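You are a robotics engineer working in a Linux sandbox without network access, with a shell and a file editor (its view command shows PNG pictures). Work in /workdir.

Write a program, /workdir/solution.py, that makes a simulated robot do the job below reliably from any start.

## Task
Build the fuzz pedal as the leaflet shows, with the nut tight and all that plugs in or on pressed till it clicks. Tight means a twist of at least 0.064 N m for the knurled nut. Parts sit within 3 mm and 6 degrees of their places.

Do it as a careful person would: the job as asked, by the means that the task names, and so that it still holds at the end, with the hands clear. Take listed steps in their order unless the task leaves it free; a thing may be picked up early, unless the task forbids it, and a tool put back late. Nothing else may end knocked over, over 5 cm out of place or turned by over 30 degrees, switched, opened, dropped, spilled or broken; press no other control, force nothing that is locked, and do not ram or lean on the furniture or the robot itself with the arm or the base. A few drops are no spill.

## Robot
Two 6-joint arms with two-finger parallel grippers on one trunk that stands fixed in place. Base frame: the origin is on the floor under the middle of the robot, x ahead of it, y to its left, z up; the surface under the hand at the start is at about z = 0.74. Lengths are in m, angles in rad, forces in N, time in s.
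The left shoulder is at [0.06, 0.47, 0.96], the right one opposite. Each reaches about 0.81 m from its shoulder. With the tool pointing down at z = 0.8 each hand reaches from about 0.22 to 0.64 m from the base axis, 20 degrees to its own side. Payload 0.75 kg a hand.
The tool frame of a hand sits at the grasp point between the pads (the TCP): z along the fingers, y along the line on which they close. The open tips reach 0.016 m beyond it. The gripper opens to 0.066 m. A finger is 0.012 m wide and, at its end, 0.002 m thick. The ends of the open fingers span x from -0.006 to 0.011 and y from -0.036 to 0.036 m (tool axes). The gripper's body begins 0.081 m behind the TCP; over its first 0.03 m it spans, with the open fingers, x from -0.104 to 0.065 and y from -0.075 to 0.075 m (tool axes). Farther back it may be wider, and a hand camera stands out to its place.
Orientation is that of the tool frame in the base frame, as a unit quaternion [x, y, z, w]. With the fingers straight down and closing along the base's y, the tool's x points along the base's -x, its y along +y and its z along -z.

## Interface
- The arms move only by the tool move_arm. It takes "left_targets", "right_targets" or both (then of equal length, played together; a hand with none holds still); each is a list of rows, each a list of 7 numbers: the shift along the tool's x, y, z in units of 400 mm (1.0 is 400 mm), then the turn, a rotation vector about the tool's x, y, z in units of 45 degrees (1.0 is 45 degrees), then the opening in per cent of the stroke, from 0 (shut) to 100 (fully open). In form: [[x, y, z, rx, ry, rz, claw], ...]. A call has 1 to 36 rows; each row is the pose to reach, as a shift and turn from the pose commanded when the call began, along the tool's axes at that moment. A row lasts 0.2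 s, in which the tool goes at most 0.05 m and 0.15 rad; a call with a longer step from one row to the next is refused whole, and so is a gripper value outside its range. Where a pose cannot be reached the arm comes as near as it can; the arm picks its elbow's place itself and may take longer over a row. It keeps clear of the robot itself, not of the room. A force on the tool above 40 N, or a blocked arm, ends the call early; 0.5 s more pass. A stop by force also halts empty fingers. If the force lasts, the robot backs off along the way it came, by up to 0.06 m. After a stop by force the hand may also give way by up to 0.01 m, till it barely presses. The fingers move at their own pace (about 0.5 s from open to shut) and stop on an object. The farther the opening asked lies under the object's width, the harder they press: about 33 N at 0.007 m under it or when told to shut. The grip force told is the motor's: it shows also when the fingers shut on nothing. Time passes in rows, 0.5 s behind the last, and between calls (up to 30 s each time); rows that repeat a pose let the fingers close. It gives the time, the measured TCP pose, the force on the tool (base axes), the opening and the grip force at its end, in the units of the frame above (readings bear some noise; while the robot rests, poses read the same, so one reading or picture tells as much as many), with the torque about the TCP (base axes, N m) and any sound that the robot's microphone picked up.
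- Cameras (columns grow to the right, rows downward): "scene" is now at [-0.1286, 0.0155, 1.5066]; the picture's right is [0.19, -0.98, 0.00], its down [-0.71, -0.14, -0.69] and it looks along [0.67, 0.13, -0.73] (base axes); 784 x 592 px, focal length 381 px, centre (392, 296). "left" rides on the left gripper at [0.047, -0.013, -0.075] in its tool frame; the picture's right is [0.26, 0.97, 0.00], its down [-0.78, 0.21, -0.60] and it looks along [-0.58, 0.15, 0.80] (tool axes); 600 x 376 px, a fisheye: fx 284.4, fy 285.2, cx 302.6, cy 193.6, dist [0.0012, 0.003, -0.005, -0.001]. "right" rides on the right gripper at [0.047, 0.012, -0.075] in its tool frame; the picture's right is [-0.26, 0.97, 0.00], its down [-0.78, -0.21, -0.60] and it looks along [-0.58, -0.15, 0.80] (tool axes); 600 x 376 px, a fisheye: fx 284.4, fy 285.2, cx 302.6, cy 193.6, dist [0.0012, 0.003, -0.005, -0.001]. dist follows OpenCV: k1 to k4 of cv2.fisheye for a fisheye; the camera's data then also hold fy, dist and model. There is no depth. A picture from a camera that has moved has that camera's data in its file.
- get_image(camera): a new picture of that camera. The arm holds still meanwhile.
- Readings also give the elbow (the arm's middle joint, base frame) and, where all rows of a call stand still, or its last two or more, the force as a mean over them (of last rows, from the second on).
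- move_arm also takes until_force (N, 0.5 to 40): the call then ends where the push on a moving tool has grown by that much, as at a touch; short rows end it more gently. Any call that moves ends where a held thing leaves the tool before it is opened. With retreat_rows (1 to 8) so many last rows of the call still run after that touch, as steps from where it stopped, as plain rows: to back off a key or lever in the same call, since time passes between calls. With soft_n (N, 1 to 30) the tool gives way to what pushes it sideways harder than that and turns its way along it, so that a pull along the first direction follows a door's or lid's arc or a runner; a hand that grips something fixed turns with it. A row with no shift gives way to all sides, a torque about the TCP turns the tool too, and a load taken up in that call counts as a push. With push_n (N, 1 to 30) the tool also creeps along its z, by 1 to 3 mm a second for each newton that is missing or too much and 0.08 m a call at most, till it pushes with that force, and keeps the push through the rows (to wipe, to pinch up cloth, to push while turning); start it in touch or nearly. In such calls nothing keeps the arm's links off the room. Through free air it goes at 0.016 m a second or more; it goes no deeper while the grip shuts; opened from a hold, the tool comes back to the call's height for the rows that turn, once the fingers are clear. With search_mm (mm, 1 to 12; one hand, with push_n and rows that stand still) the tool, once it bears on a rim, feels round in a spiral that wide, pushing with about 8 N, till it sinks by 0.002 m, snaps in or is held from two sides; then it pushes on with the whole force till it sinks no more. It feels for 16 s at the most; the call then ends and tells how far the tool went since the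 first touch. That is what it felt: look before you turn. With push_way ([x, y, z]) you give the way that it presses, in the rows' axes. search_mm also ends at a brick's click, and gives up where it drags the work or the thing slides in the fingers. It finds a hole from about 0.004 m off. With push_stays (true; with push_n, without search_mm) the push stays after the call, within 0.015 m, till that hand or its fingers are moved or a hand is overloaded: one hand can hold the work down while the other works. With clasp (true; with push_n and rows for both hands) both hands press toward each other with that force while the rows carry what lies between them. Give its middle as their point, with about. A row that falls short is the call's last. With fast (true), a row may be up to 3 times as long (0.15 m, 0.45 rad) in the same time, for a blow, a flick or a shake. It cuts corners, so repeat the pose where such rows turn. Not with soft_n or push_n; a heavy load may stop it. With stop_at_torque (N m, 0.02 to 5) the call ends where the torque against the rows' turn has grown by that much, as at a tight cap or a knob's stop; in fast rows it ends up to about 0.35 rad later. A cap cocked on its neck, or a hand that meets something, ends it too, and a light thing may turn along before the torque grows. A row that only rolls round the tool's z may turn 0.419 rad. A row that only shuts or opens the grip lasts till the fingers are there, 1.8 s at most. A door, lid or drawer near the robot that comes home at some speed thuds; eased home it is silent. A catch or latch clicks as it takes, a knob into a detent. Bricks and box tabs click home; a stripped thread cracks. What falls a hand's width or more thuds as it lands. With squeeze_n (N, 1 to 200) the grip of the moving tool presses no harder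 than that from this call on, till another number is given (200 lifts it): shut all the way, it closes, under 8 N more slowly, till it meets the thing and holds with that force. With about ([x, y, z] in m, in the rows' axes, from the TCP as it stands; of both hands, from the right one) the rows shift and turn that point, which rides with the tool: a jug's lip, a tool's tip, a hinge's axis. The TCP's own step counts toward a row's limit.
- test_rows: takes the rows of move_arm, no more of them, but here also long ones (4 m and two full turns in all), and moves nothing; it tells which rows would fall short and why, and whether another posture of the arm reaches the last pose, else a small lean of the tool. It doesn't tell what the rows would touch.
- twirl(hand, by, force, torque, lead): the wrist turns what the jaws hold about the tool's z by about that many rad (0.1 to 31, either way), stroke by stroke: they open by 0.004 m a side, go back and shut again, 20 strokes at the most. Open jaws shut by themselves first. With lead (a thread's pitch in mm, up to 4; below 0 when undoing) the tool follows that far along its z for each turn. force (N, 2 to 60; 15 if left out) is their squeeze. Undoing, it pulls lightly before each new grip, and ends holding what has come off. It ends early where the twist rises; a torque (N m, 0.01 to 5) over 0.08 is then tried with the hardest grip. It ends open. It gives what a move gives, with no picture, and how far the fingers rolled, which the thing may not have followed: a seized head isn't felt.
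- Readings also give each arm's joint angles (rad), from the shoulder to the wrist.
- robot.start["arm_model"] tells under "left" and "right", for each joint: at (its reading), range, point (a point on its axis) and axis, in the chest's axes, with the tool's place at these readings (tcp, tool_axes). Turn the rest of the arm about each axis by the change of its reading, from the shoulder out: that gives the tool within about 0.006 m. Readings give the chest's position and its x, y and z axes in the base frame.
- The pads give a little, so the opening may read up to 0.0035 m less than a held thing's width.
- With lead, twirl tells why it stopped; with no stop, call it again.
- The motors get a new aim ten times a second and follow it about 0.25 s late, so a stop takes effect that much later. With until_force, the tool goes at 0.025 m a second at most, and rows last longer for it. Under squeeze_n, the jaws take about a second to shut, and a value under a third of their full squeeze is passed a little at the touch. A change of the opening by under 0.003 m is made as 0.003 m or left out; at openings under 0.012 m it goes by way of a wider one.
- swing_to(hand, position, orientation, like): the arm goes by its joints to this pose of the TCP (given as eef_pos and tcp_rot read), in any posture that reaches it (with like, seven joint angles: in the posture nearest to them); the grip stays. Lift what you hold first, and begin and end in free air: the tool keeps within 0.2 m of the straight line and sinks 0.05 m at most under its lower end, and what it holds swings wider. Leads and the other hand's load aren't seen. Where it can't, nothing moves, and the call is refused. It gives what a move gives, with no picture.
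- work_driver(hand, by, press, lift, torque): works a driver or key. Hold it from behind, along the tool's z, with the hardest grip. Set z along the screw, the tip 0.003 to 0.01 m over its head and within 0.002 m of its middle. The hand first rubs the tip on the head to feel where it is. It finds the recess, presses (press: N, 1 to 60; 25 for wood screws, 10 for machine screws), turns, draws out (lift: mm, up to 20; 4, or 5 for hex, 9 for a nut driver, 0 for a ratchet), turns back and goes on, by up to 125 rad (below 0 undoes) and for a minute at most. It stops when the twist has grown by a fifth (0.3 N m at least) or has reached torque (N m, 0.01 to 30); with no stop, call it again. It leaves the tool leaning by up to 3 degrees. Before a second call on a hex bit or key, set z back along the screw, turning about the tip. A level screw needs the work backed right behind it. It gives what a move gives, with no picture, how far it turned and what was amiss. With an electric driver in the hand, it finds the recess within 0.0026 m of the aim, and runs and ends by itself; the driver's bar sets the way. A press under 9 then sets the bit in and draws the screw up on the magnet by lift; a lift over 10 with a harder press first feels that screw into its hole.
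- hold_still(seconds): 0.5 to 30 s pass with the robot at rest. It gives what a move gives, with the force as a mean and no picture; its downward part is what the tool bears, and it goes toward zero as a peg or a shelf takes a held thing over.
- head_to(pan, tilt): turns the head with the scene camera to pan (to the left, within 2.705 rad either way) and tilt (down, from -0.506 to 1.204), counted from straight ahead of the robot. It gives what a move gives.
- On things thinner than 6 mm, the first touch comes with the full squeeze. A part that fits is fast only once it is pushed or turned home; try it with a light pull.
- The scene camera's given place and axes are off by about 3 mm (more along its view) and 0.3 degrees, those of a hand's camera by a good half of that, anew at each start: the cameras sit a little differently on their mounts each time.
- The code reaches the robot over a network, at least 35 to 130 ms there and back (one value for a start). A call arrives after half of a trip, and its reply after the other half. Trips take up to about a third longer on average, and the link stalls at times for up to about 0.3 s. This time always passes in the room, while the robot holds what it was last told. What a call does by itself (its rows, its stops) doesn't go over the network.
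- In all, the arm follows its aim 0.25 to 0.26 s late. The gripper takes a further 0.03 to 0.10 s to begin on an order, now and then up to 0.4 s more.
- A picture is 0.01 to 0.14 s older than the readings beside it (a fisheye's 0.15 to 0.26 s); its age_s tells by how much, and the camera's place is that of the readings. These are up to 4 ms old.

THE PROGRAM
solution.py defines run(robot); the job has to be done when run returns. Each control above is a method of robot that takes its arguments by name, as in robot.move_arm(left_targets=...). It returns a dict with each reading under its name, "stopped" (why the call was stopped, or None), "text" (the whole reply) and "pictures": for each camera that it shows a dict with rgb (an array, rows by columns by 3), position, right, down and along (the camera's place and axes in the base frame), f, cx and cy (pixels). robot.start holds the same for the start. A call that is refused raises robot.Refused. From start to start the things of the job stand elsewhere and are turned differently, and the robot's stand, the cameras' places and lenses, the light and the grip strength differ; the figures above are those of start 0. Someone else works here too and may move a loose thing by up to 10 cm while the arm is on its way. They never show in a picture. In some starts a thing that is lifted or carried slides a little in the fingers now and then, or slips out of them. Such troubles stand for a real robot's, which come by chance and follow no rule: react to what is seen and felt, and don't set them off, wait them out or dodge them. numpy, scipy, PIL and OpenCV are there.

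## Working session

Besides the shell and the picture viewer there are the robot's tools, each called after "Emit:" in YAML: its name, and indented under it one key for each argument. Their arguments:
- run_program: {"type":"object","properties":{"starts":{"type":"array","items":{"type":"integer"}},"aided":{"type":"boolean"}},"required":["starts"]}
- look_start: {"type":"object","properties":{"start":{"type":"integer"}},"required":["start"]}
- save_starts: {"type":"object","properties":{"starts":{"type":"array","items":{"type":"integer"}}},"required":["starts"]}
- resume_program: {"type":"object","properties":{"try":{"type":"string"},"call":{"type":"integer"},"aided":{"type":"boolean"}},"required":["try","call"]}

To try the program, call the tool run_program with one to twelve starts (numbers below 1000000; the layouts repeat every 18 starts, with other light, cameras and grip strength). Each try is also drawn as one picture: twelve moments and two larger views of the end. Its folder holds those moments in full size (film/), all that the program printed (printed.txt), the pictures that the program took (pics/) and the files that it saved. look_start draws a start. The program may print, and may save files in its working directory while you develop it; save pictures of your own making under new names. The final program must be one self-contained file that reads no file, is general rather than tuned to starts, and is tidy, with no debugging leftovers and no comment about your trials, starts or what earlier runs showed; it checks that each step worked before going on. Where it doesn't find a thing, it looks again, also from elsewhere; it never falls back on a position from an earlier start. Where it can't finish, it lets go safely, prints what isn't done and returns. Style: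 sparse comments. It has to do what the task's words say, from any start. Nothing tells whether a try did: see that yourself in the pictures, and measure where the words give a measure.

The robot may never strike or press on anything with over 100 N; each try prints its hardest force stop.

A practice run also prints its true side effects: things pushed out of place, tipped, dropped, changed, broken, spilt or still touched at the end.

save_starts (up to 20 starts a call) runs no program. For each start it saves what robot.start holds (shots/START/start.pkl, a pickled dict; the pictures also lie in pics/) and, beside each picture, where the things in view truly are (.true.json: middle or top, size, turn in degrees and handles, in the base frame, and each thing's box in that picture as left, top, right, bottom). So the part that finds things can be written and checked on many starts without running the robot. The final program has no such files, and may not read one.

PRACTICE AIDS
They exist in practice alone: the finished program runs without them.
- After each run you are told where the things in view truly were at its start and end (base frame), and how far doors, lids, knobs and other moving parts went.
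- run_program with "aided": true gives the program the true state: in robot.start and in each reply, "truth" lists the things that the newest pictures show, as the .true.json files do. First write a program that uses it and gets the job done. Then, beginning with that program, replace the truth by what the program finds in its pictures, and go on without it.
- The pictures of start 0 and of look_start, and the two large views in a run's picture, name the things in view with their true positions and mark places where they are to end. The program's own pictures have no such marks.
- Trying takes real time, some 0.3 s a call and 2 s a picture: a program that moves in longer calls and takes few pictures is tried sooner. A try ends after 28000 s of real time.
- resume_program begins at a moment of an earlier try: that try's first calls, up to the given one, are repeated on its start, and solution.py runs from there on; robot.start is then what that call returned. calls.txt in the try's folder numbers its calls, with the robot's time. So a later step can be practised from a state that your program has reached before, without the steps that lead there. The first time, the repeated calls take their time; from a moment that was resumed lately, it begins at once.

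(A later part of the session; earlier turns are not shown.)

```bash
cd /workdir; cat src/d_vision.py src/e_fit.py
```

```text
# ---------------------------------------------------------------- pictures and model fitting

def tint(rgb):
    """Two log colour ratios and the log brightness."""
    c = np.log(np.maximum(rgb, 0) + 8.0)
    return np.stack([c[..., 0] - c[..., 1], (c[..., 0] + c[..., 1]) / 2 - c[..., 2], c.mean(-1)], -1)


TINTS = tint(np.array(list(PALETTE.values()), float))
BARE, FINGER_COLOUR, BLACK = (COLOURS.index(c) for c in ("table", "finger", "black"))


def agreement(look, colour):
    """How well (-1 to 1) pixels of View.look go with a colour of the palette."""
    a, b, level = look[..., 0], look[..., 1], look[..., 2]
    name, (ta, tb, _) = COLOURS[colour], TINTS[colour]
    vivid = ramp(np.hypot(a, b), 0.15, 0.4)
    if hypot(ta, tb) > 0.4:
        return 2 * vivid * np.exp(-(wrap(np.arctan2(b, a) - atan2(tb, ta)) / (17 * DEG)) ** 2) - 1
    if name == "hole":
        return 2 * ramp(-level, 0, 0.6) - 1
    if name == "black":
        return 2 * ramp(-level, 0.1, 0.55) * (1 - vivid) - 1
    if name in ("white", "cream"):
        return 1.5 * ramp(level, -0.05, 0.25) * (1 - ramp(np.hypot(a, b), 0.3, 0.5)) - 0.5
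    if name == "steel":
        return (1.6 * ramp(look[..., 3], 0.03, 0.12) - 0.6) * (1 - vivid) - 0.3 * vivid
    return 0.4 - 1.4 * vivid


class View(Placed):
    """A picture with its camera's pose T; riders are bodies given in the camera's frame."""

    def __init__(self, picture, balance=(1.0, 1.0, 1.0)):
        axes = np.array([picture[k] for k in ("right", "down", "along")], float).T
        self.T = pose(picture["position"], Rotation.from_matrix(axes).as_matrix())
        self.focal = np.array([picture["f"], picture.get("fy", picture["f"])])
        self.middle = np.array([picture["cx"], picture["cy"]]) - 0.5
        self.dist = picture.get("dist")
        self.picture, self.raw, self.balance = picture, picture["rgb"], np.float32(balance)
        self.size = np.array(self.raw.shape[1::-1])
        self.riders, self.others = [], []

    def bend(self, theta):
        k = self.dist
        return 1 + theta ** 2 * (k[0] + theta ** 2 * (k[1] + theta ** 2 * (k[2] + theta ** 2 * k[3])))

    def project(self, points):
        x = (np.asarray(points) - self.T[:3, 3]) @ self.T[:3, :3]
        if self.dist is None:
            return self.middle + self.focal * x[..., :2] / np.maximum(x[..., 2:], 1e-3)
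        r = np.hypot(x[..., 0], x[..., 1])[..., None] + 1e-12
        theta = np.minimum(np.arctan2(r, x[..., 2:]), 1.6)
        return self.middle + self.focal * x[..., :2] / r * theta * self.bend(theta)

    def rays(self, uv):
        x = (np.asarray(uv, float) - self.middle) / self.focal
        if self.dist is None:
            return unit(np.concatenate([x, np.ones_like(x[..., :1])], -1)) @ self.T[:3, :3].T
        r = theta = np.hypot(x[..., 0], x[..., 1])[..., None] + 1e-12
        for _ in range(3):
            theta = r / self.bend(theta)
        return np.concatenate([x / r * np.sin(theta), np.cos(theta)], -1) @ self.T[:3, :3].T

    def on_level(self, uv, z):
        rays = self.rays(uv)
        return self.T[:3, 3] + rays * (z - self.T[2, 3]) / np.minimum(rays[..., 2:], -1e-3)

    def inside(self, uv, margin=3):
        ok = ((uv > margin) & (uv < self.size - 1 - margin)).all(-1)
        return ok if self.dist is None else ok & (np.linalg.norm(uv - self.middle, axis=-1) < 0.97 * self.focal[0] - margin)

    def sample(self, uv):
        uv = np.float32(uv)
        x0, y0 = np.clip(uv.reshape(-1, 2).min(0) - 3, 0, self.size - 4).astype(int)
        x1, y1 = np.maximum(uv.reshape(-1, 2).max(0) + 4, [x0 + 4, y0 + 4]).astype(int)
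        return cv2.remap(np.float32(self.raw[y0:y1, x0:x1]), uv[..., 0] - np.float32(x0), uv[..., 1] - np.float32(y0),
                         cv2.INTER_CUBIC, borderMode=cv2.BORDER_REPLICATE) * self.balance

    def blockers(self):
        return [b.at(self.T @ b.T) for b in self.riders] + self.others

    @cached_property
    def clear(self):
        """The pixels that show neither the lens's rim nor the fingers."""
        uv = np.stack(np.meshgrid(np.arange(1.5, self.size[0], 4), np.arange(1.5, self.size[1], 4)), -1)
        free = cast(self.riders, np.zeros(3), self.rays(uv.reshape(-1, 2)) @ self.T[:3, :3])[1] < 0
        free = cv2.erode(np.uint8(free.reshape(uv.shape[:2]) & self.inside(uv, 0)), np.ones((3, 3), np.uint8))
        return cv2.resize(free, tuple(self.size), interpolation=cv2.INTER_NEAREST) > 0

    @cached_property
    def look(self):
        """Per pixel: two colour ratios, brightness against the table nearby, and roughness."""
        look = tint(cv2.GaussianBlur(np.float32(self.raw), (0, 0), 0.6) * self.balance)
        level = look[::4, ::4, 2]
        grey = np.float32(self.clear[::4, ::4] & (np.hypot(look[::4, ::4, 0], look[::4, ::4, 1]) < 0.2))
        weight, spread = grey, 0.022 * self.focal[0] / max(self.T[2, 3] - TABLE, 0.12) / 4
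        for _ in range(3):
            table = (cv2.GaussianBlur(level * weight, (0, 0), spread) + 5e-3) / (cv2.GaussianBlur(weight, (0, 0), spread) + 1e-3)
            weight = grey / (1 + ((level - table) / 0.15) ** 4)
        level = look[..., 2].copy()
        look[..., 2] -= cv2.resize(table, tuple(self.size))
        return np.dstack([look, cv2.GaussianBlur(np.abs(level - cv2.GaussianBlur(level, (0, 0), 2)), (0, 0), 0.8)])

    def colours_at(self, bodies, uv):
        """Depth, body index, prism index and colour index that the models predict at these pixels."""
        bodies = list(bodies) + self.blockers()
        depth, which, prism = cast(bodies, self.T[:3, 3], self.rays(uv))
        colour = np.full(len(uv), BARE)
        for i in np.unique(which[which >= 0]):
            colour[which == i] = bodies[i].model.colours[prism[which == i]]
        return depth, which, prism, colour


class Outline:
    """Points on the edges of a body that a view can see, with the colours expected on either side."""

    def __init__(self, view, body, scene, spacing=2.5):
        self.view, self.body, model = view, body, body.model
        eye = apply(inv(body.T), view.T[:3, 3])
        facing = np.einsum("efj,ej->ef", model.normals, eye - model.points[model.edges[:, 0]]) > 0
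        sharp = (model.normals[:, 0] * model.normals[:, 1]).sum(1) < 0.7
        crease = facing.all(1) & sharp & model.creases[model.owner]
        edge = np.nonzero((facing[:, 0] != facing[:, 1]) | crease)[0]
        ends = view.project(apply(body.T, model.points))[model.edges[edge]]
        length = np.minimum(np.linalg.norm(ends[:, 1] - ends[:, 0], axis=1), 500) + 1e-9
        total = np.cumsum(length)
        along = np.arange(spacing / 2, total[-1], spacing)
        k = np.searchsorted(total, along)
        edge, share = edge[k], 1 - (total[k] - along) / length[k]
        a, b = model.points[model.edges[edge]].transpose(1, 0, 2)
        points = a + (b - a) * share[:, None]
        world = apply(body.T, points)
        uv = view.project(world)
        outward = model.normals[edge].sum(1)
        grazing = unit(np.where(crease[edge, None], outward, np.cross(b - a, points - eye)))
        grazing *= np.sign((grazing * outward).sum(1))[:, None]
        rounded = points + (model.rounding[model.owner] * sharp)[edge, None] * (grazing - outward)
        normal = unit(view.project(apply(body.T, points + (b - a) * 0.01)) - uv)[:, ::-1] * [1, -1]
        inward = view.project(apply(body.T, points + (model.centres[model.owner[edge]] - points) * 0.01)) - uv
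        normal *= -np.sign((normal * inward).sum(1))[:, None]
        keep = np.nonzero(view.inside(uv))[0]
        edge, share, points, world, uv, normal = (v[keep] for v in (edge, share, rounded, world, uv, normal))
        n = len(uv)
        scene = [body] + [s for s in scene if s.name != body.name]
        depth, which, prism, colour = view.colours_at(scene, np.vstack([uv - 0.4 * normal, uv + 0.9 * normal]))
        range_ = np.linalg.norm(world - view.T[:3, 3], axis=1)
        crease = crease[edge]
        keep = (which[:n] == 0) & (prism[:n] == model.owner[edge]) & (colour[n:] != FINGER_COLOUR)
        keep &= (crease | (colour[:n] != colour[n:])) & ((depth[n:] > range_ * 0.985) | (which[n:] == 0))
        keep &= model.trust[model.owner[edge]] > 0
        self.edge, self.share, self.points, self.normal = (v[keep] for v in (edge, share, points, normal))
        self.uv = view.project(apply(body.T, self.points))
        self.inner, self.outer = colour[:n][keep], colour[n:][keep]
        self.trust = model.trust[model.owner[self.edge]] * np.where(crease[keep], 0.5, 1.0)

    def responses(self, reach, shift=0.0):
        """Offsets along the normals, the gradient there, and how well it fits the expected change of colour."""
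        t = np.arange(-reach - 1.5, reach + 1.6, 0.5)
        line = (self.uv + shift)[:, None] + t[:, None] * self.normal[:, None]
        side = self.normal[:, None, ::-1] * [0.8, -0.8]
        rgb = self.view.sample(np.vstack([line - side, line, line + side])).reshape(3, *line.shape[:2], 3).mean(0)
        gradient = np.linalg.norm(rgb[:, 4:-2] - rgb[:, 2:-4], axis=-1)
        level = rgb.mean(-1)
        strength = gradient / (20 + (level[:, 6:] + level[:, :-6]) / 2)
        look = tint(rgb) * [1, 1, 0.3]
        change = look[:, :-6] - look[:, 6:]
        expected = (TINTS[self.inner] - TINTS[self.outer]) * [1, 1, 0.3]
        agree = np.einsum("ntc,nc->nt", change, unit(expected)) / (np.linalg.norm(change, axis=-1) + 0.03)
        coloured = np.linalg.norm(expected[:, :2], axis=1) > 0.3
        dark = (self.inner == BLACK) != (self.outer == BLACK)
        floor = np.where(coloured, 0.0, np.where(dark, 0.3, 0.8))[:, None]
        return t[3:-3], gradient, np.clip(1.4 * agree, floor, 1) * strength ** 2 / (strength ** 2 + 0.1 ** 2)

    def match(self, reach):
        """For each point the offset of the picture's edge, and the match's quality."""
        t, gradient, score = self.responses(reach + 0.5)
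        peak = (gradient[:, 1:-1] >= gradient[:, :-2]) & (gradient[:, 1:-1] > gradient[:, 2:])
        merit = peak * score[:, 1:-1] * np.exp(-(t[1:-1] / reach) ** 2) * gradient[:, 1:-1] ** 0.5
        i, k = np.arange(len(merit)), merit.argmax(1) + 1
        a, b, c = gradient[i, k - 1], gradient[i, k], gradient[i, k + 1]
        self.miss = t[k] + np.clip(0.25 * (a - c) / np.minimum(a - 2 * b + c, -1e-6), -0.25, 0.25)
        self.quality = score[i, k] * (merit.max(1) > 0)

    def support(self):
        """The share of the outline that the picture confirms."""
        return (self.trust * self.quality * np.exp(-(self.miss / 0.9) ** 2)).sum() / (self.trust.sum() + 1e-9)

    def slopes(self):
        """World points, and how far each edge point moves along its normal per metre in the world."""
        world = apply(self.body.T, self.points)
        uv = self.view.project(world)
        moved = self.view.project(world[:, None] + np.eye(3) * 1e-5) - uv[:, None]
        return world, np.einsum("nkc,nc->nk", moved, self.normal) / 1e-5, ((uv - self.uv) * self.normal).sum(1)


class Fit:
    """Moves bodies and cameras until the models' edges lie on the pictures' edges."""

    def __init__(self, scene=()):
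        self.scene, self.nodes, self.priors, self.pairs, self.outlines = list(scene), [], [], [], []

    def free(self, node, shift, turn, parent=None, mean=None, axes=np.eye(3)):
        """Lets node move about mean (its pose in parent), with spreads in mm and degrees along axes."""
        if node not in self.nodes:
            self.nodes.append(node)
        if mean is None:
            mean = node.T if parent is None else inv(parent.T) @ node.T
        spread = np.r_[np.ones(3) * shift * MM, np.ones(3) * turn * DEG]
        self.priors.append((node, parent, mean, np.kron(np.eye(2), axes.T) / spread[:, None]))
        return self

    def see(self, views, bodies):
        self.pairs += itertools.product(views, bodies)
        return self

    def trace(self, reach):
        bodies = list({b.name: b for b in self.scene + [b for _, b in self.pairs]}.values())
        self.outlines = [Outline(view, body, bodies) for view, body in self.pairs]
        self.outlines = [o for o in self.outlines if len(o.uv) >= 6]
        for outline in self.outlines:
            outline.match(reach)

    def columns(self, node):
        return slice(6 * self.nodes.index(node), 6 * self.nodes.index(node) + 6)

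    def edge_rows(self, outline, scale):
        world, slope, moved = outline.slopes()
        nodes = [node for node in (outline.body, outline.view) if node in self.nodes]
        J = np.hstack([np.c_[slope, np.cross(world - node.T[:3, 3], slope)] * (1 if node is outline.body else -1)
                       for node in nodes])
        miss = outline.miss - moved
        weight = outline.trust * outline.quality / (1 + (miss / scale) ** 2) ** 2
        weight /= 0.45 ** 2 * (1 + weight.sum() / 200)
        return np.r_[tuple(self.columns(node) for node in nodes)], J, miss, weight

    def prior_rows(self, node, parent, mean, root):
        base = np.eye(4) if parent is None else parent.T
        turn = base[:3, :3].T
        J = np.zeros((6, 6 * len(self.nodes)))
        J[:, self.columns(node)] = np.kron(np.eye(2), turn)
        if parent in self.nodes:
            block = -np.kron(np.eye(2), turn)
            block[:3, 3:] = turn @ np.cross(np.eye(3), node.T[:3, 3] - base[:3, 3])
            J[:, self.columns(parent)] = block
        return root @ J, -root @ offset(inv(base) @ node.T, mean)

    def normal_equations(self, scale):
        H, g = np.zeros((6 * len(self.nodes),) * 2), np.zeros(6 * len(self.nodes))
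        for prior in self.priors:
            J, miss = self.prior_rows(*prior)
            H, g = H + J.T @ J, g + J.T @ miss
        for outline in self.outlines:
            k, J, miss, weight = self.edge_rows(outline, scale)
            # Blur swells or shrinks a whole outline alike; that must not pass for a change of distance.
            swell, total = J.T @ weight, weight.sum() + 1 / 0.15 ** 2
            H[np.ix_(k, k)] += (J.T * weight) @ J - np.outer(swell, swell) / total
            g[k] += J.T @ (weight * miss) - swell * (weight @ miss) / total
        return H, g

    def step(self, scale):
        self.information, g = self.normal_equations(scale)
        step = np.linalg.solve(self.information, g)
        for node in self.nodes:
            node.shift(step[self.columns(node)])

    def solve(self, reaches=(4, 2.5, 1.5, 1.5)):
        for reach in reaches:
            self.trace(reach)
            for scale in (1.0, 0.7, 0.55):
                self.step(scale * reach)
        self.trace(1.5)
        return self

    def support(self, body=None, view=None):
        chosen = [o for o in self.outlines if body in (None, o.body) and view in (None, o.view)]
        return sum(o.support() * o.trust.sum() for o in chosen) / (sum(o.trust.sum() for o in chosen) + 4)


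def best_shift(outlines, reach):
    """The shift in the picture, in pixels, that lays these outlines of one view best on its edges."""
    steps = np.arange(-reach, reach + 0.1)
    shifts = np.stack(np.meshgrid(steps, steps), -1).reshape(-1, 2)
    total, count = np.zeros(len(shifts)), 1e-9
    for outline in outlines:
        t, _, score = outline.responses(1.5 * reach)
        k = np.rint((outline.normal @ shifts.T - t[0]) * 2).astype(int)
        total += outline.trust @ np.take_along_axis(score, k, 1)
        count += outline.trust.sum()
    total = total / count - 0.1 * (shifts ** 2).sum(1) / reach ** 2
    return shifts[total.argmax()]
```

```bash
cd /workdir; cat src/f_arm.py src/g_find.py
```

```text
# ---------------------------------------------------------------- arms

UPPER_ARM, UPPER_ARM_BEND, FOREARM, HAND_LENGTH = hypot(0.05955, 0.3), atan2(0.05955, 0.3), 0.3, 0.1997
WRIST_TO_TOOL = np.array([[0, 0, 1.0], [0, 1, 0], [-1, 0, 0]])
JOINT_LOW = np.array([-3.0, -1.7, 0.42, -2.2, 0.2, -2.95])
JOINT_HIGH = np.array([3.0, 1.17, 2.9, 2.2, 2.1, 2.95])
DOWN = np.diag([-1.0, 1, -1])
STROKE = 0.066


class Trouble(Exception):
    """Something did not go as planned."""


class Linkage:
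    """An arm's kinematics, and what is known of the errors in its readings."""

    def __init__(self, hand, mount):
        self.hand, self.side = hand, 1 if hand == "right" else -1
        self.shoulder = np.array([0.06, -0.47 * self.side, 0.96])
        self.mount, self.offsets, self.balance = mount, np.zeros(6), np.ones(3)

    def shift(self, step):
        self.offsets = self.offsets + step

    def forward(self, q):
        R = rot_z(self.side * q[0]) @ rot_y(q[1])
        p = self.shoulder + R @ [0.05955, 0, 0.3]
        R = R @ rot_y(q[2] - pi / 2)
        p = p + R[:, 0] * FOREARM
        R = R @ rot_x(self.side * q[3]) @ rot_y(q[4]) @ rot_x(self.side * q[5])
        return pose(p + R[:, 0] * HAND_LENGTH, R @ WRIST_TO_TOOL)

    def joints(self, T):
        """The joint angles for a tool pose, or for each of a list of them."""
        T = np.asarray(T)
        x, y, z = (T[..., :3, 3] - T[..., :3, 2] * HAND_LENGTH - self.shoulder).T
        span = np.clip(np.sqrt(x * x + y * y + z * z), 0.05, UPPER_ARM + FOREARM - 1e-6)
        lift = np.arctan2(np.hypot(x, y), z) - np.arccos((UPPER_ARM ** 2 + span ** 2 - FOREARM ** 2) / (2 * UPPER_ARM * span))
        bend = np.arccos((span ** 2 - UPPER_ARM ** 2 - FOREARM ** 2) / (2 * UPPER_ARM * FOREARM))
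        turn = np.arctan2(y, x)
        forearm = Rotation.from_euler("ZY", np.array([turn, lift + bend - pi / 2]).T)
        W = (forearm.inv().as_matrix() @ T[..., :3, :3] @ WRIST_TO_TOOL.T).T
        return np.array([self.side * turn, lift - UPPER_ARM_BEND, bend + UPPER_ARM_BEND,
                         self.side * np.arctan2(W[0, 1], -W[0, 2]), np.arctan2(np.hypot(W[0, 1], W[0, 2]), W[0, 0]),
                         self.side * np.arctan2(W[1, 0], W[2, 0])]).T

    def leeway(self, T):
        """How far the joints are from their limits at a pose; below zero it is out of reach."""
        q = self.joints(T) - self.offsets
        return np.minimum(q - JOINT_LOW, JOINT_HIGH - q).min(-1)

    def jacobian(self, q, rider=np.eye(4)):
        T = self.forward(q) @ rider
        return np.array([offset(self.forward(q + d * 1e-6) @ rider, T) * 1e6 for d in np.eye(6)]).T

    def camera(self, read):
        return self.forward(read + self.offsets) @ self.mount

    def view(self, picture, read, gap):
        view = View(picture, self.balance)
        view.arm, view.read, view.gap = self, read, gap
        self.refresh(view)
        return view

    def refresh(self, view):
        view.T, view.balance = self.camera(view.read), np.float32(self.balance)
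        view.riders = [finger.at(inv(self.mount) @ finger.T) for finger in fingers(view.gap)]


def hull_points():
    def rings(low, high, shares, across):
        u, v = np.meshgrid(np.linspace(0, 1, across[0]), np.linspace(0, 1, across[1]))
        mix = np.stack([(1 - u) * (1 - v), u * (1 - v), u * v, (1 - u) * v], -1).reshape(-1, 4)
        return np.vstack([mix @ (low + (high - low) * share) for share in shares])

    blade = rings(*np.split(FINGERS[1].prisms[0].points, 2), np.linspace(0, 1, 14) ** 1.5, (5, 2))
    carrier = rings(*np.split(box(3, 17, -50, -81, 52, 22, "finger").points, 2), (0, 1), (5, 2))
    body = rings(*np.split(box(-19.5, 0, -81, -111, 169, 150, "finger").points, 2), (0,), (12, 11))
    return np.vstack([blade, carrier]), np.vstack([body, body[[0, 11, -12, -1]] - [0, 0, 0.03]])


FINGER_HULL, BODY_HULL = hull_points()


def hull(gap):
    """Points on the outside of a hand, in its tool frame."""
    return np.vstack([(FINGER_HULL + [0, gap / 2, 0]) * [1, s, 1] for s in (-1, 1)] + [BODY_HULL])


class Arm(Linkage):
    """Drives one arm, leaning against each joint's friction and learning how far it droops."""

    def __init__(self, robot, hand, readings):
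        self.robot, self.hand, self.readings = robot, hand, readings
        super().__init__(hand, inv(self.reported) @ View(readings["pictures"][hand]).T)
        self.aim, self.aim_known = self.read, False
        self.droop, self.lean = np.zeros(6), np.zeros(6)
        self.opening, self.load = STROKE, None

    def reading(self, name):
        return np.array(self.readings[f"{self.hand}_{name}"], float)

    @property
    def reported(self):
        return pose(self.reading("eef_pos"), Rotation.from_quat(self.reading("tcp_rot")).as_matrix())

    @property
    def read(self):
        return self.joints(self.reported)

    @property
    def tool(self):
        return self.forward(self.read + self.offsets)

    @property
    def gap(self):
        return float(self.reading("finger_gap"))

    def call(self, name, **arguments):
        reply = getattr(self.robot, name)(**arguments)
        self.readings.update(reply)
        return reply

    def send(self, aims, **options):
        """Plays joint aims as rows; gives the reply's text."""
        rows, text = [], ""
        for before, after in zip([self.aim] + list(aims), aims):
            step = offset(self.forward(after), self.forward(before))
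            count = int(max(np.linalg.norm(step[:3]) / 0.046, np.linalg.norm(step[3:]) / 0.14)) + 1
            rows += list(np.linspace(before, after, count + 1)[1:])
        for part in np.array_split(np.array(rows), (len(rows) + 35) // 36):
            start = inv(self.forward(self.aim))
            steps = [offset(start @ self.forward(aim), np.eye(4)) / np.repeat([0.4, pi / 4], 3) for aim in part]
            targets = [[*step.tolist(), 100 * self.opening / STROKE] for step in steps]
            reply = self.call("move_arm", **{f"{self.hand}_targets": targets}, **options)
            self.aim, text = part[-1], text + reply["text"]
            if reply["stopped"] or "out of reach" in reply["text"]:
                self.aim, self.aim_known = self.read, False
                raise Trouble(reply["stopped"] or "a pose was out of reach")
        return text

    def aim_for(self, q, step):
        self.lean = np.clip(self.lean + step / 0.001, -1, 1)
        return q - self.offsets + self.droop + self.lean * np.array([5.3, 8.5 + 8.5 * abs(q[1]), 7.5, 3, 2, 4.5]) * 1e-3

    def paced(self, path, stride):
        """Rows along a path of joint angles that start and end gently."""
        poses = [self.forward(q) for q in path]
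        steps = np.array([offset(a, b) for a, b in zip(poses[1:], poses)])
        costs = np.maximum(np.linalg.norm(steps[:, :3], axis=1) / stride, np.linalg.norm(steps[:, 3:], axis=1) / 0.12)
        costs = np.r_[0, np.cumsum(costs + 1e-9)]
        count = int(costs[-1] + 1.7)
        marks = np.minimum((np.arange(count) + 0.5) / max(count - 1, 0.5), 1) * costs[-1]
        return list(np.array([np.interp(marks, costs, joint) for joint in np.transpose(path)]).T)

    def straight(self, start, end):
        return self.joints([nudge(start, offset(end, start) * share) for share in np.linspace(0, 1, 9)])

    def follow(self, rows, learn=True, rest=1):
        aims = [self.aim_for(q, q - before) for before, q in zip([self.read + self.offsets] + rows, rows)]
        text = self.send(aims + aims[-1:] * rest)
        if learn:
            miss = rows[-1] - self.offsets - self.read
            self.droop = np.clip(self.droop + miss * (np.abs(self.lean) > 0.9) * [0.8, 0.8, 0.8, 0.6, 0.5, 0.6], -0.05, 0.05)
        return text

    def line(self, T, stride=0.025, **options):
        return self.follow(self.paced(self.straight(self.tool, T), stride), **options)

    def anchor(self):
        """Makes the robot's command equal to the aim again; only in free air."""
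        if not self.aim_known:
            T = self.forward(self.aim)
            self.call("swing_to", hand=self.hand, position=T[:3, 3].tolist(),
                      orientation=Rotation.from_matrix(T[:3, :3]).as_quat().tolist(), like=self.reading("joint angles").tolist())
            self.aim_known = True

    def miss(self, T):
        """From the fingertips to where they would be at T."""
        return apply(T, FINGERTIP) - apply(self.tool, FINGERTIP)

    def settle(self, T, within, tries=6):
        """Creeps up to T with the three large joints, since the wrist sticks and slips."""
        for _ in range(tries):
            miss = self.miss(T)
            if np.linalg.norm(miss * [1, 1, 0.6]) < within:
                break
            q, lean, wrist = self.read + self.offsets, self.lean.copy(), self.aim[3:]
            step = np.r_[np.linalg.solve(self.jacobian(q, pose(FINGERTIP))[:3, :3], miss).clip(-0.03, 0.03), 0, 0, 0]
            aim = np.r_[self.aim_for(q + step, 2 * step)[:3], wrist]
            self.send([aim])
            self.droop[:3] += 0.6 * (q + step - self.offsets - self.read)[:3] * (np.abs(self.lean[:3]) > 0.9)
        return np.linalg.norm(self.miss(T))

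    def grip(self, opening):
        self.opening = min(opening, STROKE)
        return self.send([self.aim] * 2)

    def look(self):
        return self.view(self.robot.get_image(camera=self.hand)["pictures"][self.hand], self.read, self.gap)




# ---------------------------------------------------------------- finding the parts

WORK_AREA = np.array([[0.14, -0.58], [0.78, 0.5]])
FAR = 0.42


def blobs(view, key):
    """Patches of a colour: pixel, place over the table, area in mm2, and whether all of it shows."""
    mask = np.uint8((agreement(view.look, COLOURS.index(key)) > 0) & view.clear)
    mask = cv2.morphologyEx(mask, cv2.MORPH_CLOSE, np.ones((3, 3), np.uint8))
    _, labels, stats, centres = cv2.connectedComponentsWithStats(mask)
    cut = set(np.unique(labels[cv2.dilate(np.uint8(~view.clear), np.ones((3, 3), np.uint8)) > 0]))
    places = view.on_level(centres, TABLE + 8 * MM)
    ranges = np.linalg.norm(places - view.T[:3, 3], axis=1)
    areas = stats[:, cv2.CC_STAT_AREA] * (ranges / MM / view.focal[0]) ** 2
    wanted = (stats[:, cv2.CC_STAT_AREA] >= 10) & (ranges < FAR) & (places[:, :2] > WORK_AREA[0]).all(1) & (places[:, :2] < WORK_AREA[1]).all(1)
    return [(centres[i], places[i], areas[i], i not in cut) for i in np.nonzero(wanted)[0] if i]


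def clusters(points, radius):
    """Index lists of the points that lie together, the fullest first."""
    points, groups = np.array(points).reshape(-1, 3), []
    near = np.linalg.norm(points[:, None] - points, axis=2) < radius
    while near.any():
        groups.append(np.nonzero(near[near.sum(1).argmax()])[0])
        near[groups[-1]] = near[:, groups[-1]] = False
    return groups


def resting(model, R, place, level=TABLE):
    """The pose of a model that lies on a level, turned by R, with its main piece over place."""
    return pose([*(place[:2] - (R @ model.centres[0])[:2]), level - (model.points @ R[2]).min()], R)


class Patch:
    """What a view shows on a level grid round a place, to be compared with a model laid there."""

    def __init__(self, view, model, key, place, reach, scene):
        self.eye, self.key, self.shifts = view.T[:3, 3], COLOURS.index(key), 0
        self.cell = min(model.radius / 14, 2.5 * MM)
        self.margin = int(reach / self.cell)
        half = int(1.15 * (model.radius + min(model.radius, 0.015)) / self.cell) + self.margin
        steps = np.arange(-half, half + 1) * self.cell
        points = place + np.stack(np.meshgrid(steps, steps, [0]), -1)[:, :, 0]
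        uv = np.float32(view.project(points))
        rays = unit(points - self.eye)
        others = [body for body in scene + view.others if np.linalg.norm(body.centre - place) < body.model.radius + 2 * half * self.cell]
        self.seen = np.float32((cv2.remap(np.uint8(view.clear), uv, None, cv2.INTER_NEAREST) > 0) &
                               (cast(others, self.eye, rays.reshape(-1, 3))[1] < 0).reshape(uv.shape[:2]))
        inner = slice(self.margin, len(steps) - self.margin)
        self.rays, look = rays[inner, inner], cv2.remap(view.look, uv, None, cv2.INTER_LINEAR)
        slack = np.ones((3, 3) if model.radius > 0.04 else (1, 1), np.uint8)
        self.agree = {c: cv2.dilate(np.float32(agreement(look, c)), slack) * self.seen for c in {*model.colours, self.key}}

    def compare(self, body):
        """For each shift of the body: its likeness, and the share of it in sight."""
        prism = body.model.cast(apply(inv(body.T), self.eye), self.rays.reshape(-1, 3) @ body.T[:3, :3])[1]
        colour = np.where(prism < 0, -1, body.model.colours[prism]).reshape(self.rays.shape[:2])
        shape = np.uint8(colour >= 0)
        ring = np.float32(cv2.dilate(shape, np.ones((7, 7), np.uint8)) - cv2.dilate(shape, np.ones((3, 3), np.uint8)))
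        layers = {c: np.float32(colour == c) for c in np.unique(colour[colour >= 0])}
        weights = {c: (layer.sum() + 10) ** -0.5 for c, layer in layers.items()}
        total = sum(weights[c] * layers[c].sum() for c in layers)
        likeness = sum(cv2.matchTemplate(self.agree[c], layers[c] * weights[c], cv2.TM_CCORR) for c in layers) / total
        likeness -= cv2.matchTemplate(np.maximum(self.agree[self.key], 0), ring, cv2.TM_CCORR) / ring.sum()
        return likeness, cv2.matchTemplate(self.seen, np.float32(shape), cv2.TM_CCORR) / shape.sum()


def best_views(views, place, scene, count):
    def merit(view):
        uv = view.project(place + np.array([[0, 0, 0], [1, 0, 0], [-1, 0, 0], [0, 1, 0], [0, -1, 0]]) * 0.012)
        uv = uv[view.inside(uv)]
        shown = (view.colours_at(scene, uv)[1] < 0).sum() if len(uv) else 0
        distance = np.linalg.norm(place - view.T[:3, 3])
        return shown ** 2 / distance * (distance < FAR)

    merits = np.array([merit(view) for view in views])
    return [views[i] for i in np.argsort(-merits)[:count] if merits[i] > 0.3 * merits.max()]


def likeness(views, body, key, scene):
    """How well the colours of the pictures go with a body."""
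    place = apply(body.T, body.model.centres[0])
    sums = np.sum([Patch(view, body.model, key, place, 0, scene).compare(body) for view in views], 0).ravel()
    return sums[0] / (sums[1] + 0.1)


def fit_resting(views, body, scene, reaches):
    """Fits a body that lies on a level; gives how well the pictures bear it out."""
    fit = Fit(scene).free(body, [8, 8, 0.3], [0.5, 0.5, 15]).see(views, [body])
    for view in views[1:]:
        fit.free(view, 0.5, 0.15)
    before = [view.T for view in views]
    fit.solve(reaches)
    for view, T in zip(views, before):
        view.T = T
    return fit.support()


def recognise(views, name, part, place, reach, scene, levels=(TABLE,)):
    """The best pose of a part within reach of a place, as (score, body)."""
    model, guesses = part.model, []
    for R, level in itertools.product(part.rests, levels):
        middle = apply(resting(model, R, place, level), model.centres[0])
        patches = [Patch(view, model, part.key, middle, reach, scene) for view in views]
        cell, margin = patches[0].cell, patches[0].margin
        turns = part.turns if abs(R[2, 2]) > 0.9 else 1
        count = int(2.6 * model.radius / cell / turns) if turns else 1
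        for yaw in np.arange(count) * 2 * pi / (count * (turns or 1)):
            body = Body(name, model, resting(model, rot_z(yaw) @ R, place, level))
            alike, shown = np.sum([patch.compare(body) for patch in patches], 0)
            score = alike / (shown + 0.3 * len(views))
            row, column = np.unravel_index(score.argmax(), score.shape)
            body.shift(np.array([column - margin, row - margin, 0, 0, 0, 0]) * cell)
            guesses.append((score.max(), body))
    guesses.sort(key=lambda guess: -guess[0])
    pixels = np.clip(1.5 * cell * views[0].focal[0] / np.linalg.norm(place - views[0].T[:3, 3]), 3, 8)
    results = []
    for score, body in guesses:
        if score < max(guesses[0][0] - 0.12, 0.05) or len(results) == 4:
            break
        if all(np.abs(body.points - other.points).max() > 0.45 * model.radius for _, other in results):
            support = fit_resting(views, body, scene, (pixels, 0.6 * pixels, 1.8))
            results.append(((support + likeness(views, body, part.key, scene)) / 2, body))
    return max(results, key=lambda result: result[0], default=(0.0, None))


def twins(name):
    return 2 if name.startswith("transistor") else 1


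def find_parts(views, parts, scene):
    """Looks for these parts (name: Part) wherever the views show their colours; gives name: (score, body)."""
    found, scene = {}, list(scene)
    for key in ("orange", "board", "brass", "teal", "purple", "green", "red", "blue", "yellow", "gold", "white", "black"):
        names = [name for name, part in parts.items() if part.key == key]
        if not names:
            continue
        part = parts[names[0]]
        large = part.model.radius > 0.04
        seeds = [place for view in views for uv, place, area, _ in blobs(view, key)
                 if min(0.2 * part.area, 300) < area < 2.5 * part.area and view.colours_at(scene, uv[None])[1][0] < 0]
        results = []
        for group in clusters(seeds, 0.06 if large else 0.012)[:3 + 2 * len(names)]:
            place = np.mean([seeds[i] for i in group], 0)
            chosen = best_views(views, place, scene, 2 if large else 3)
            for name in names if chosen else ():
                levels = (TABLE + STAND_HEIGHT, TABLE) if name in STANDS else (TABLE,)
                score, body = recognise(chosen, name, parts[name], place, 0.06 if large else 0.01, scene, levels)
                if body:
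                    results.append((score, body))
            if all(sum(score > 0.6 and body.name == name for score, body in results) >= twins(name) for name in names):
                break
        for score, body in sorted(results, key=lambda result: -result[0]):
            taken = any(other.distance(body.centre[None])[0] < 4 * MM for other in scene if other.name != f"{body.name} stand")
            if score > 0.28 and body.name not in found and not taken:
                found[body.name] = score, body
                scene.append(body)
    return found


class Spot(Outline):
    """A point seen at a pixel, in the guise of an outline."""

    def __init__(self, view, body, uv):
        self.view, self.body, self.points, self.uv, self.normal = view, body, np.zeros((2, 3)), np.array([uv, uv]), np.eye(2)
        self.miss, self.trust, self.quality = np.zeros(2), np.full(2, 0.3), np.ones(2)


class Calibration(Fit):
    """A fit in which each view is tied to its arm, whose joints read wrong by unknown offsets."""

    def __init__(self, views, scene=()):
        super().__init__(scene)
        self.views, self.arms = views, list(dict.fromkeys(view.arm for view in views))
        self.nodes = views + self.arms

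    def normal_equations(self, scale):
        H, g = super().normal_equations(scale)
        root = 1 / np.repeat([0.6 * MM, 0.003], 3)
        for view in self.views:
            k = np.r_[self.columns(view), self.columns(view.arm)]
            J = np.c_[np.eye(6), -view.arm.jacobian(view.read + view.arm.offsets, view.arm.mount)] * root[:, None]
            H[np.ix_(k, k)] += J.T @ J
            g[k] -= J.T @ (root * offset(view.T, view.arm.camera(view.read)))
        for arm in self.arms:
            k = self.columns(arm)
            H[k, k] += np.eye(6) / 0.03 ** 2
            g[k] -= arm.offsets / 0.03 ** 2
        return H, g


def calibrate_roughly(views):
    """Finds the joint offsets that make the views agree on where the coloured patches are."""
    keys = {"red": 340, "yellow": 340, "blue": 340, "purple": 380, "green": 380, "gold": 150, "teal": 900}
    seen = {key: [(view, uv) for view in views for uv, _, area, whole in blobs(view, key) if whole and 0.5 < area / size < 1.6]
            for key, size in keys.items()}
    for radius, scale in ((0.045, 12), (0.025, 6), (0.012, 3), (0.008, 2)):
        fit = Calibration(views)
        for sightings in seen.values():
            places = [view.on_level(uv, TABLE + 8 * MM) for view, uv in sightings]
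            for group in clusters(places, radius):
                if len(group) > 1:
                    mark = Body("mark", None, pose(np.mean([places[i] for i in group], 0)))
                    fit.free(mark, [50, 50, 1.5], 1)
                    fit.outlines += [Spot(sightings[i][0], mark, sightings[i][1]) for i in group]
        for factor in (2, 1.4, 1, 1):
            fit.step(factor * scale)


def calibrate_finely(views, bodies):
    fit = Calibration(views, bodies)
    for body in bodies:
        fit.free(body, [50, 50, 0.3], [0.3, 0.3, 10])
        fit.see([view for view in views if np.linalg.norm(body.centre - view.T[:3, 3]) < 0.34], [body])
    return fit.solve((3, 2, 1.5))


def balance_colours(views):
    """Sets each camera's gains so that the table comes out mid grey."""
    table = np.stack(np.meshgrid(np.linspace(0.3, 0.6, 15), np.linspace(-0.2, 0.2, 15), [TABLE]), -1).reshape(-1, 3)
    pixels = []
    for view in views:
        uv = view.project(table)
        u, v = uv[view.inside(uv)].astype(int).T
        pixels.append(view.raw[v, u][view.clear[v, u]] + 1.0)
    pixels = np.vstack(pixels)
    level = pixels.mean(1, keepdims=True)
    return PALETTE["table"][0] / (np.median(level) * np.median(pixels / level, 0))


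def fit_mount(views):
    """The camera's pose on the hand, from where it sees the fingers."""
    eye = copy.copy(views[0])
    eye.T, eye.riders = eye.arm.mount, []
    fit = Fit().free(eye, 1.5, 0.2)
    for reach in (7, 5, 3, 2, 1.5):
        fit.outlines = []
        for view in views:
            eye.raw, pair = view.raw, fingers(view.gap)
            for finger in pair:
                outline = Outline(eye, finger, pair)
                outline.inner[:] = BLACK
                outline.trust *= np.where(outline.points[:, 2] > -0.015, 1, 0.1)
                outline.match(reach)
                fit.outlines.append(outline)
        for scale in (1.0, 0.7):
            fit.step(scale * reach)
    return eye.T
```

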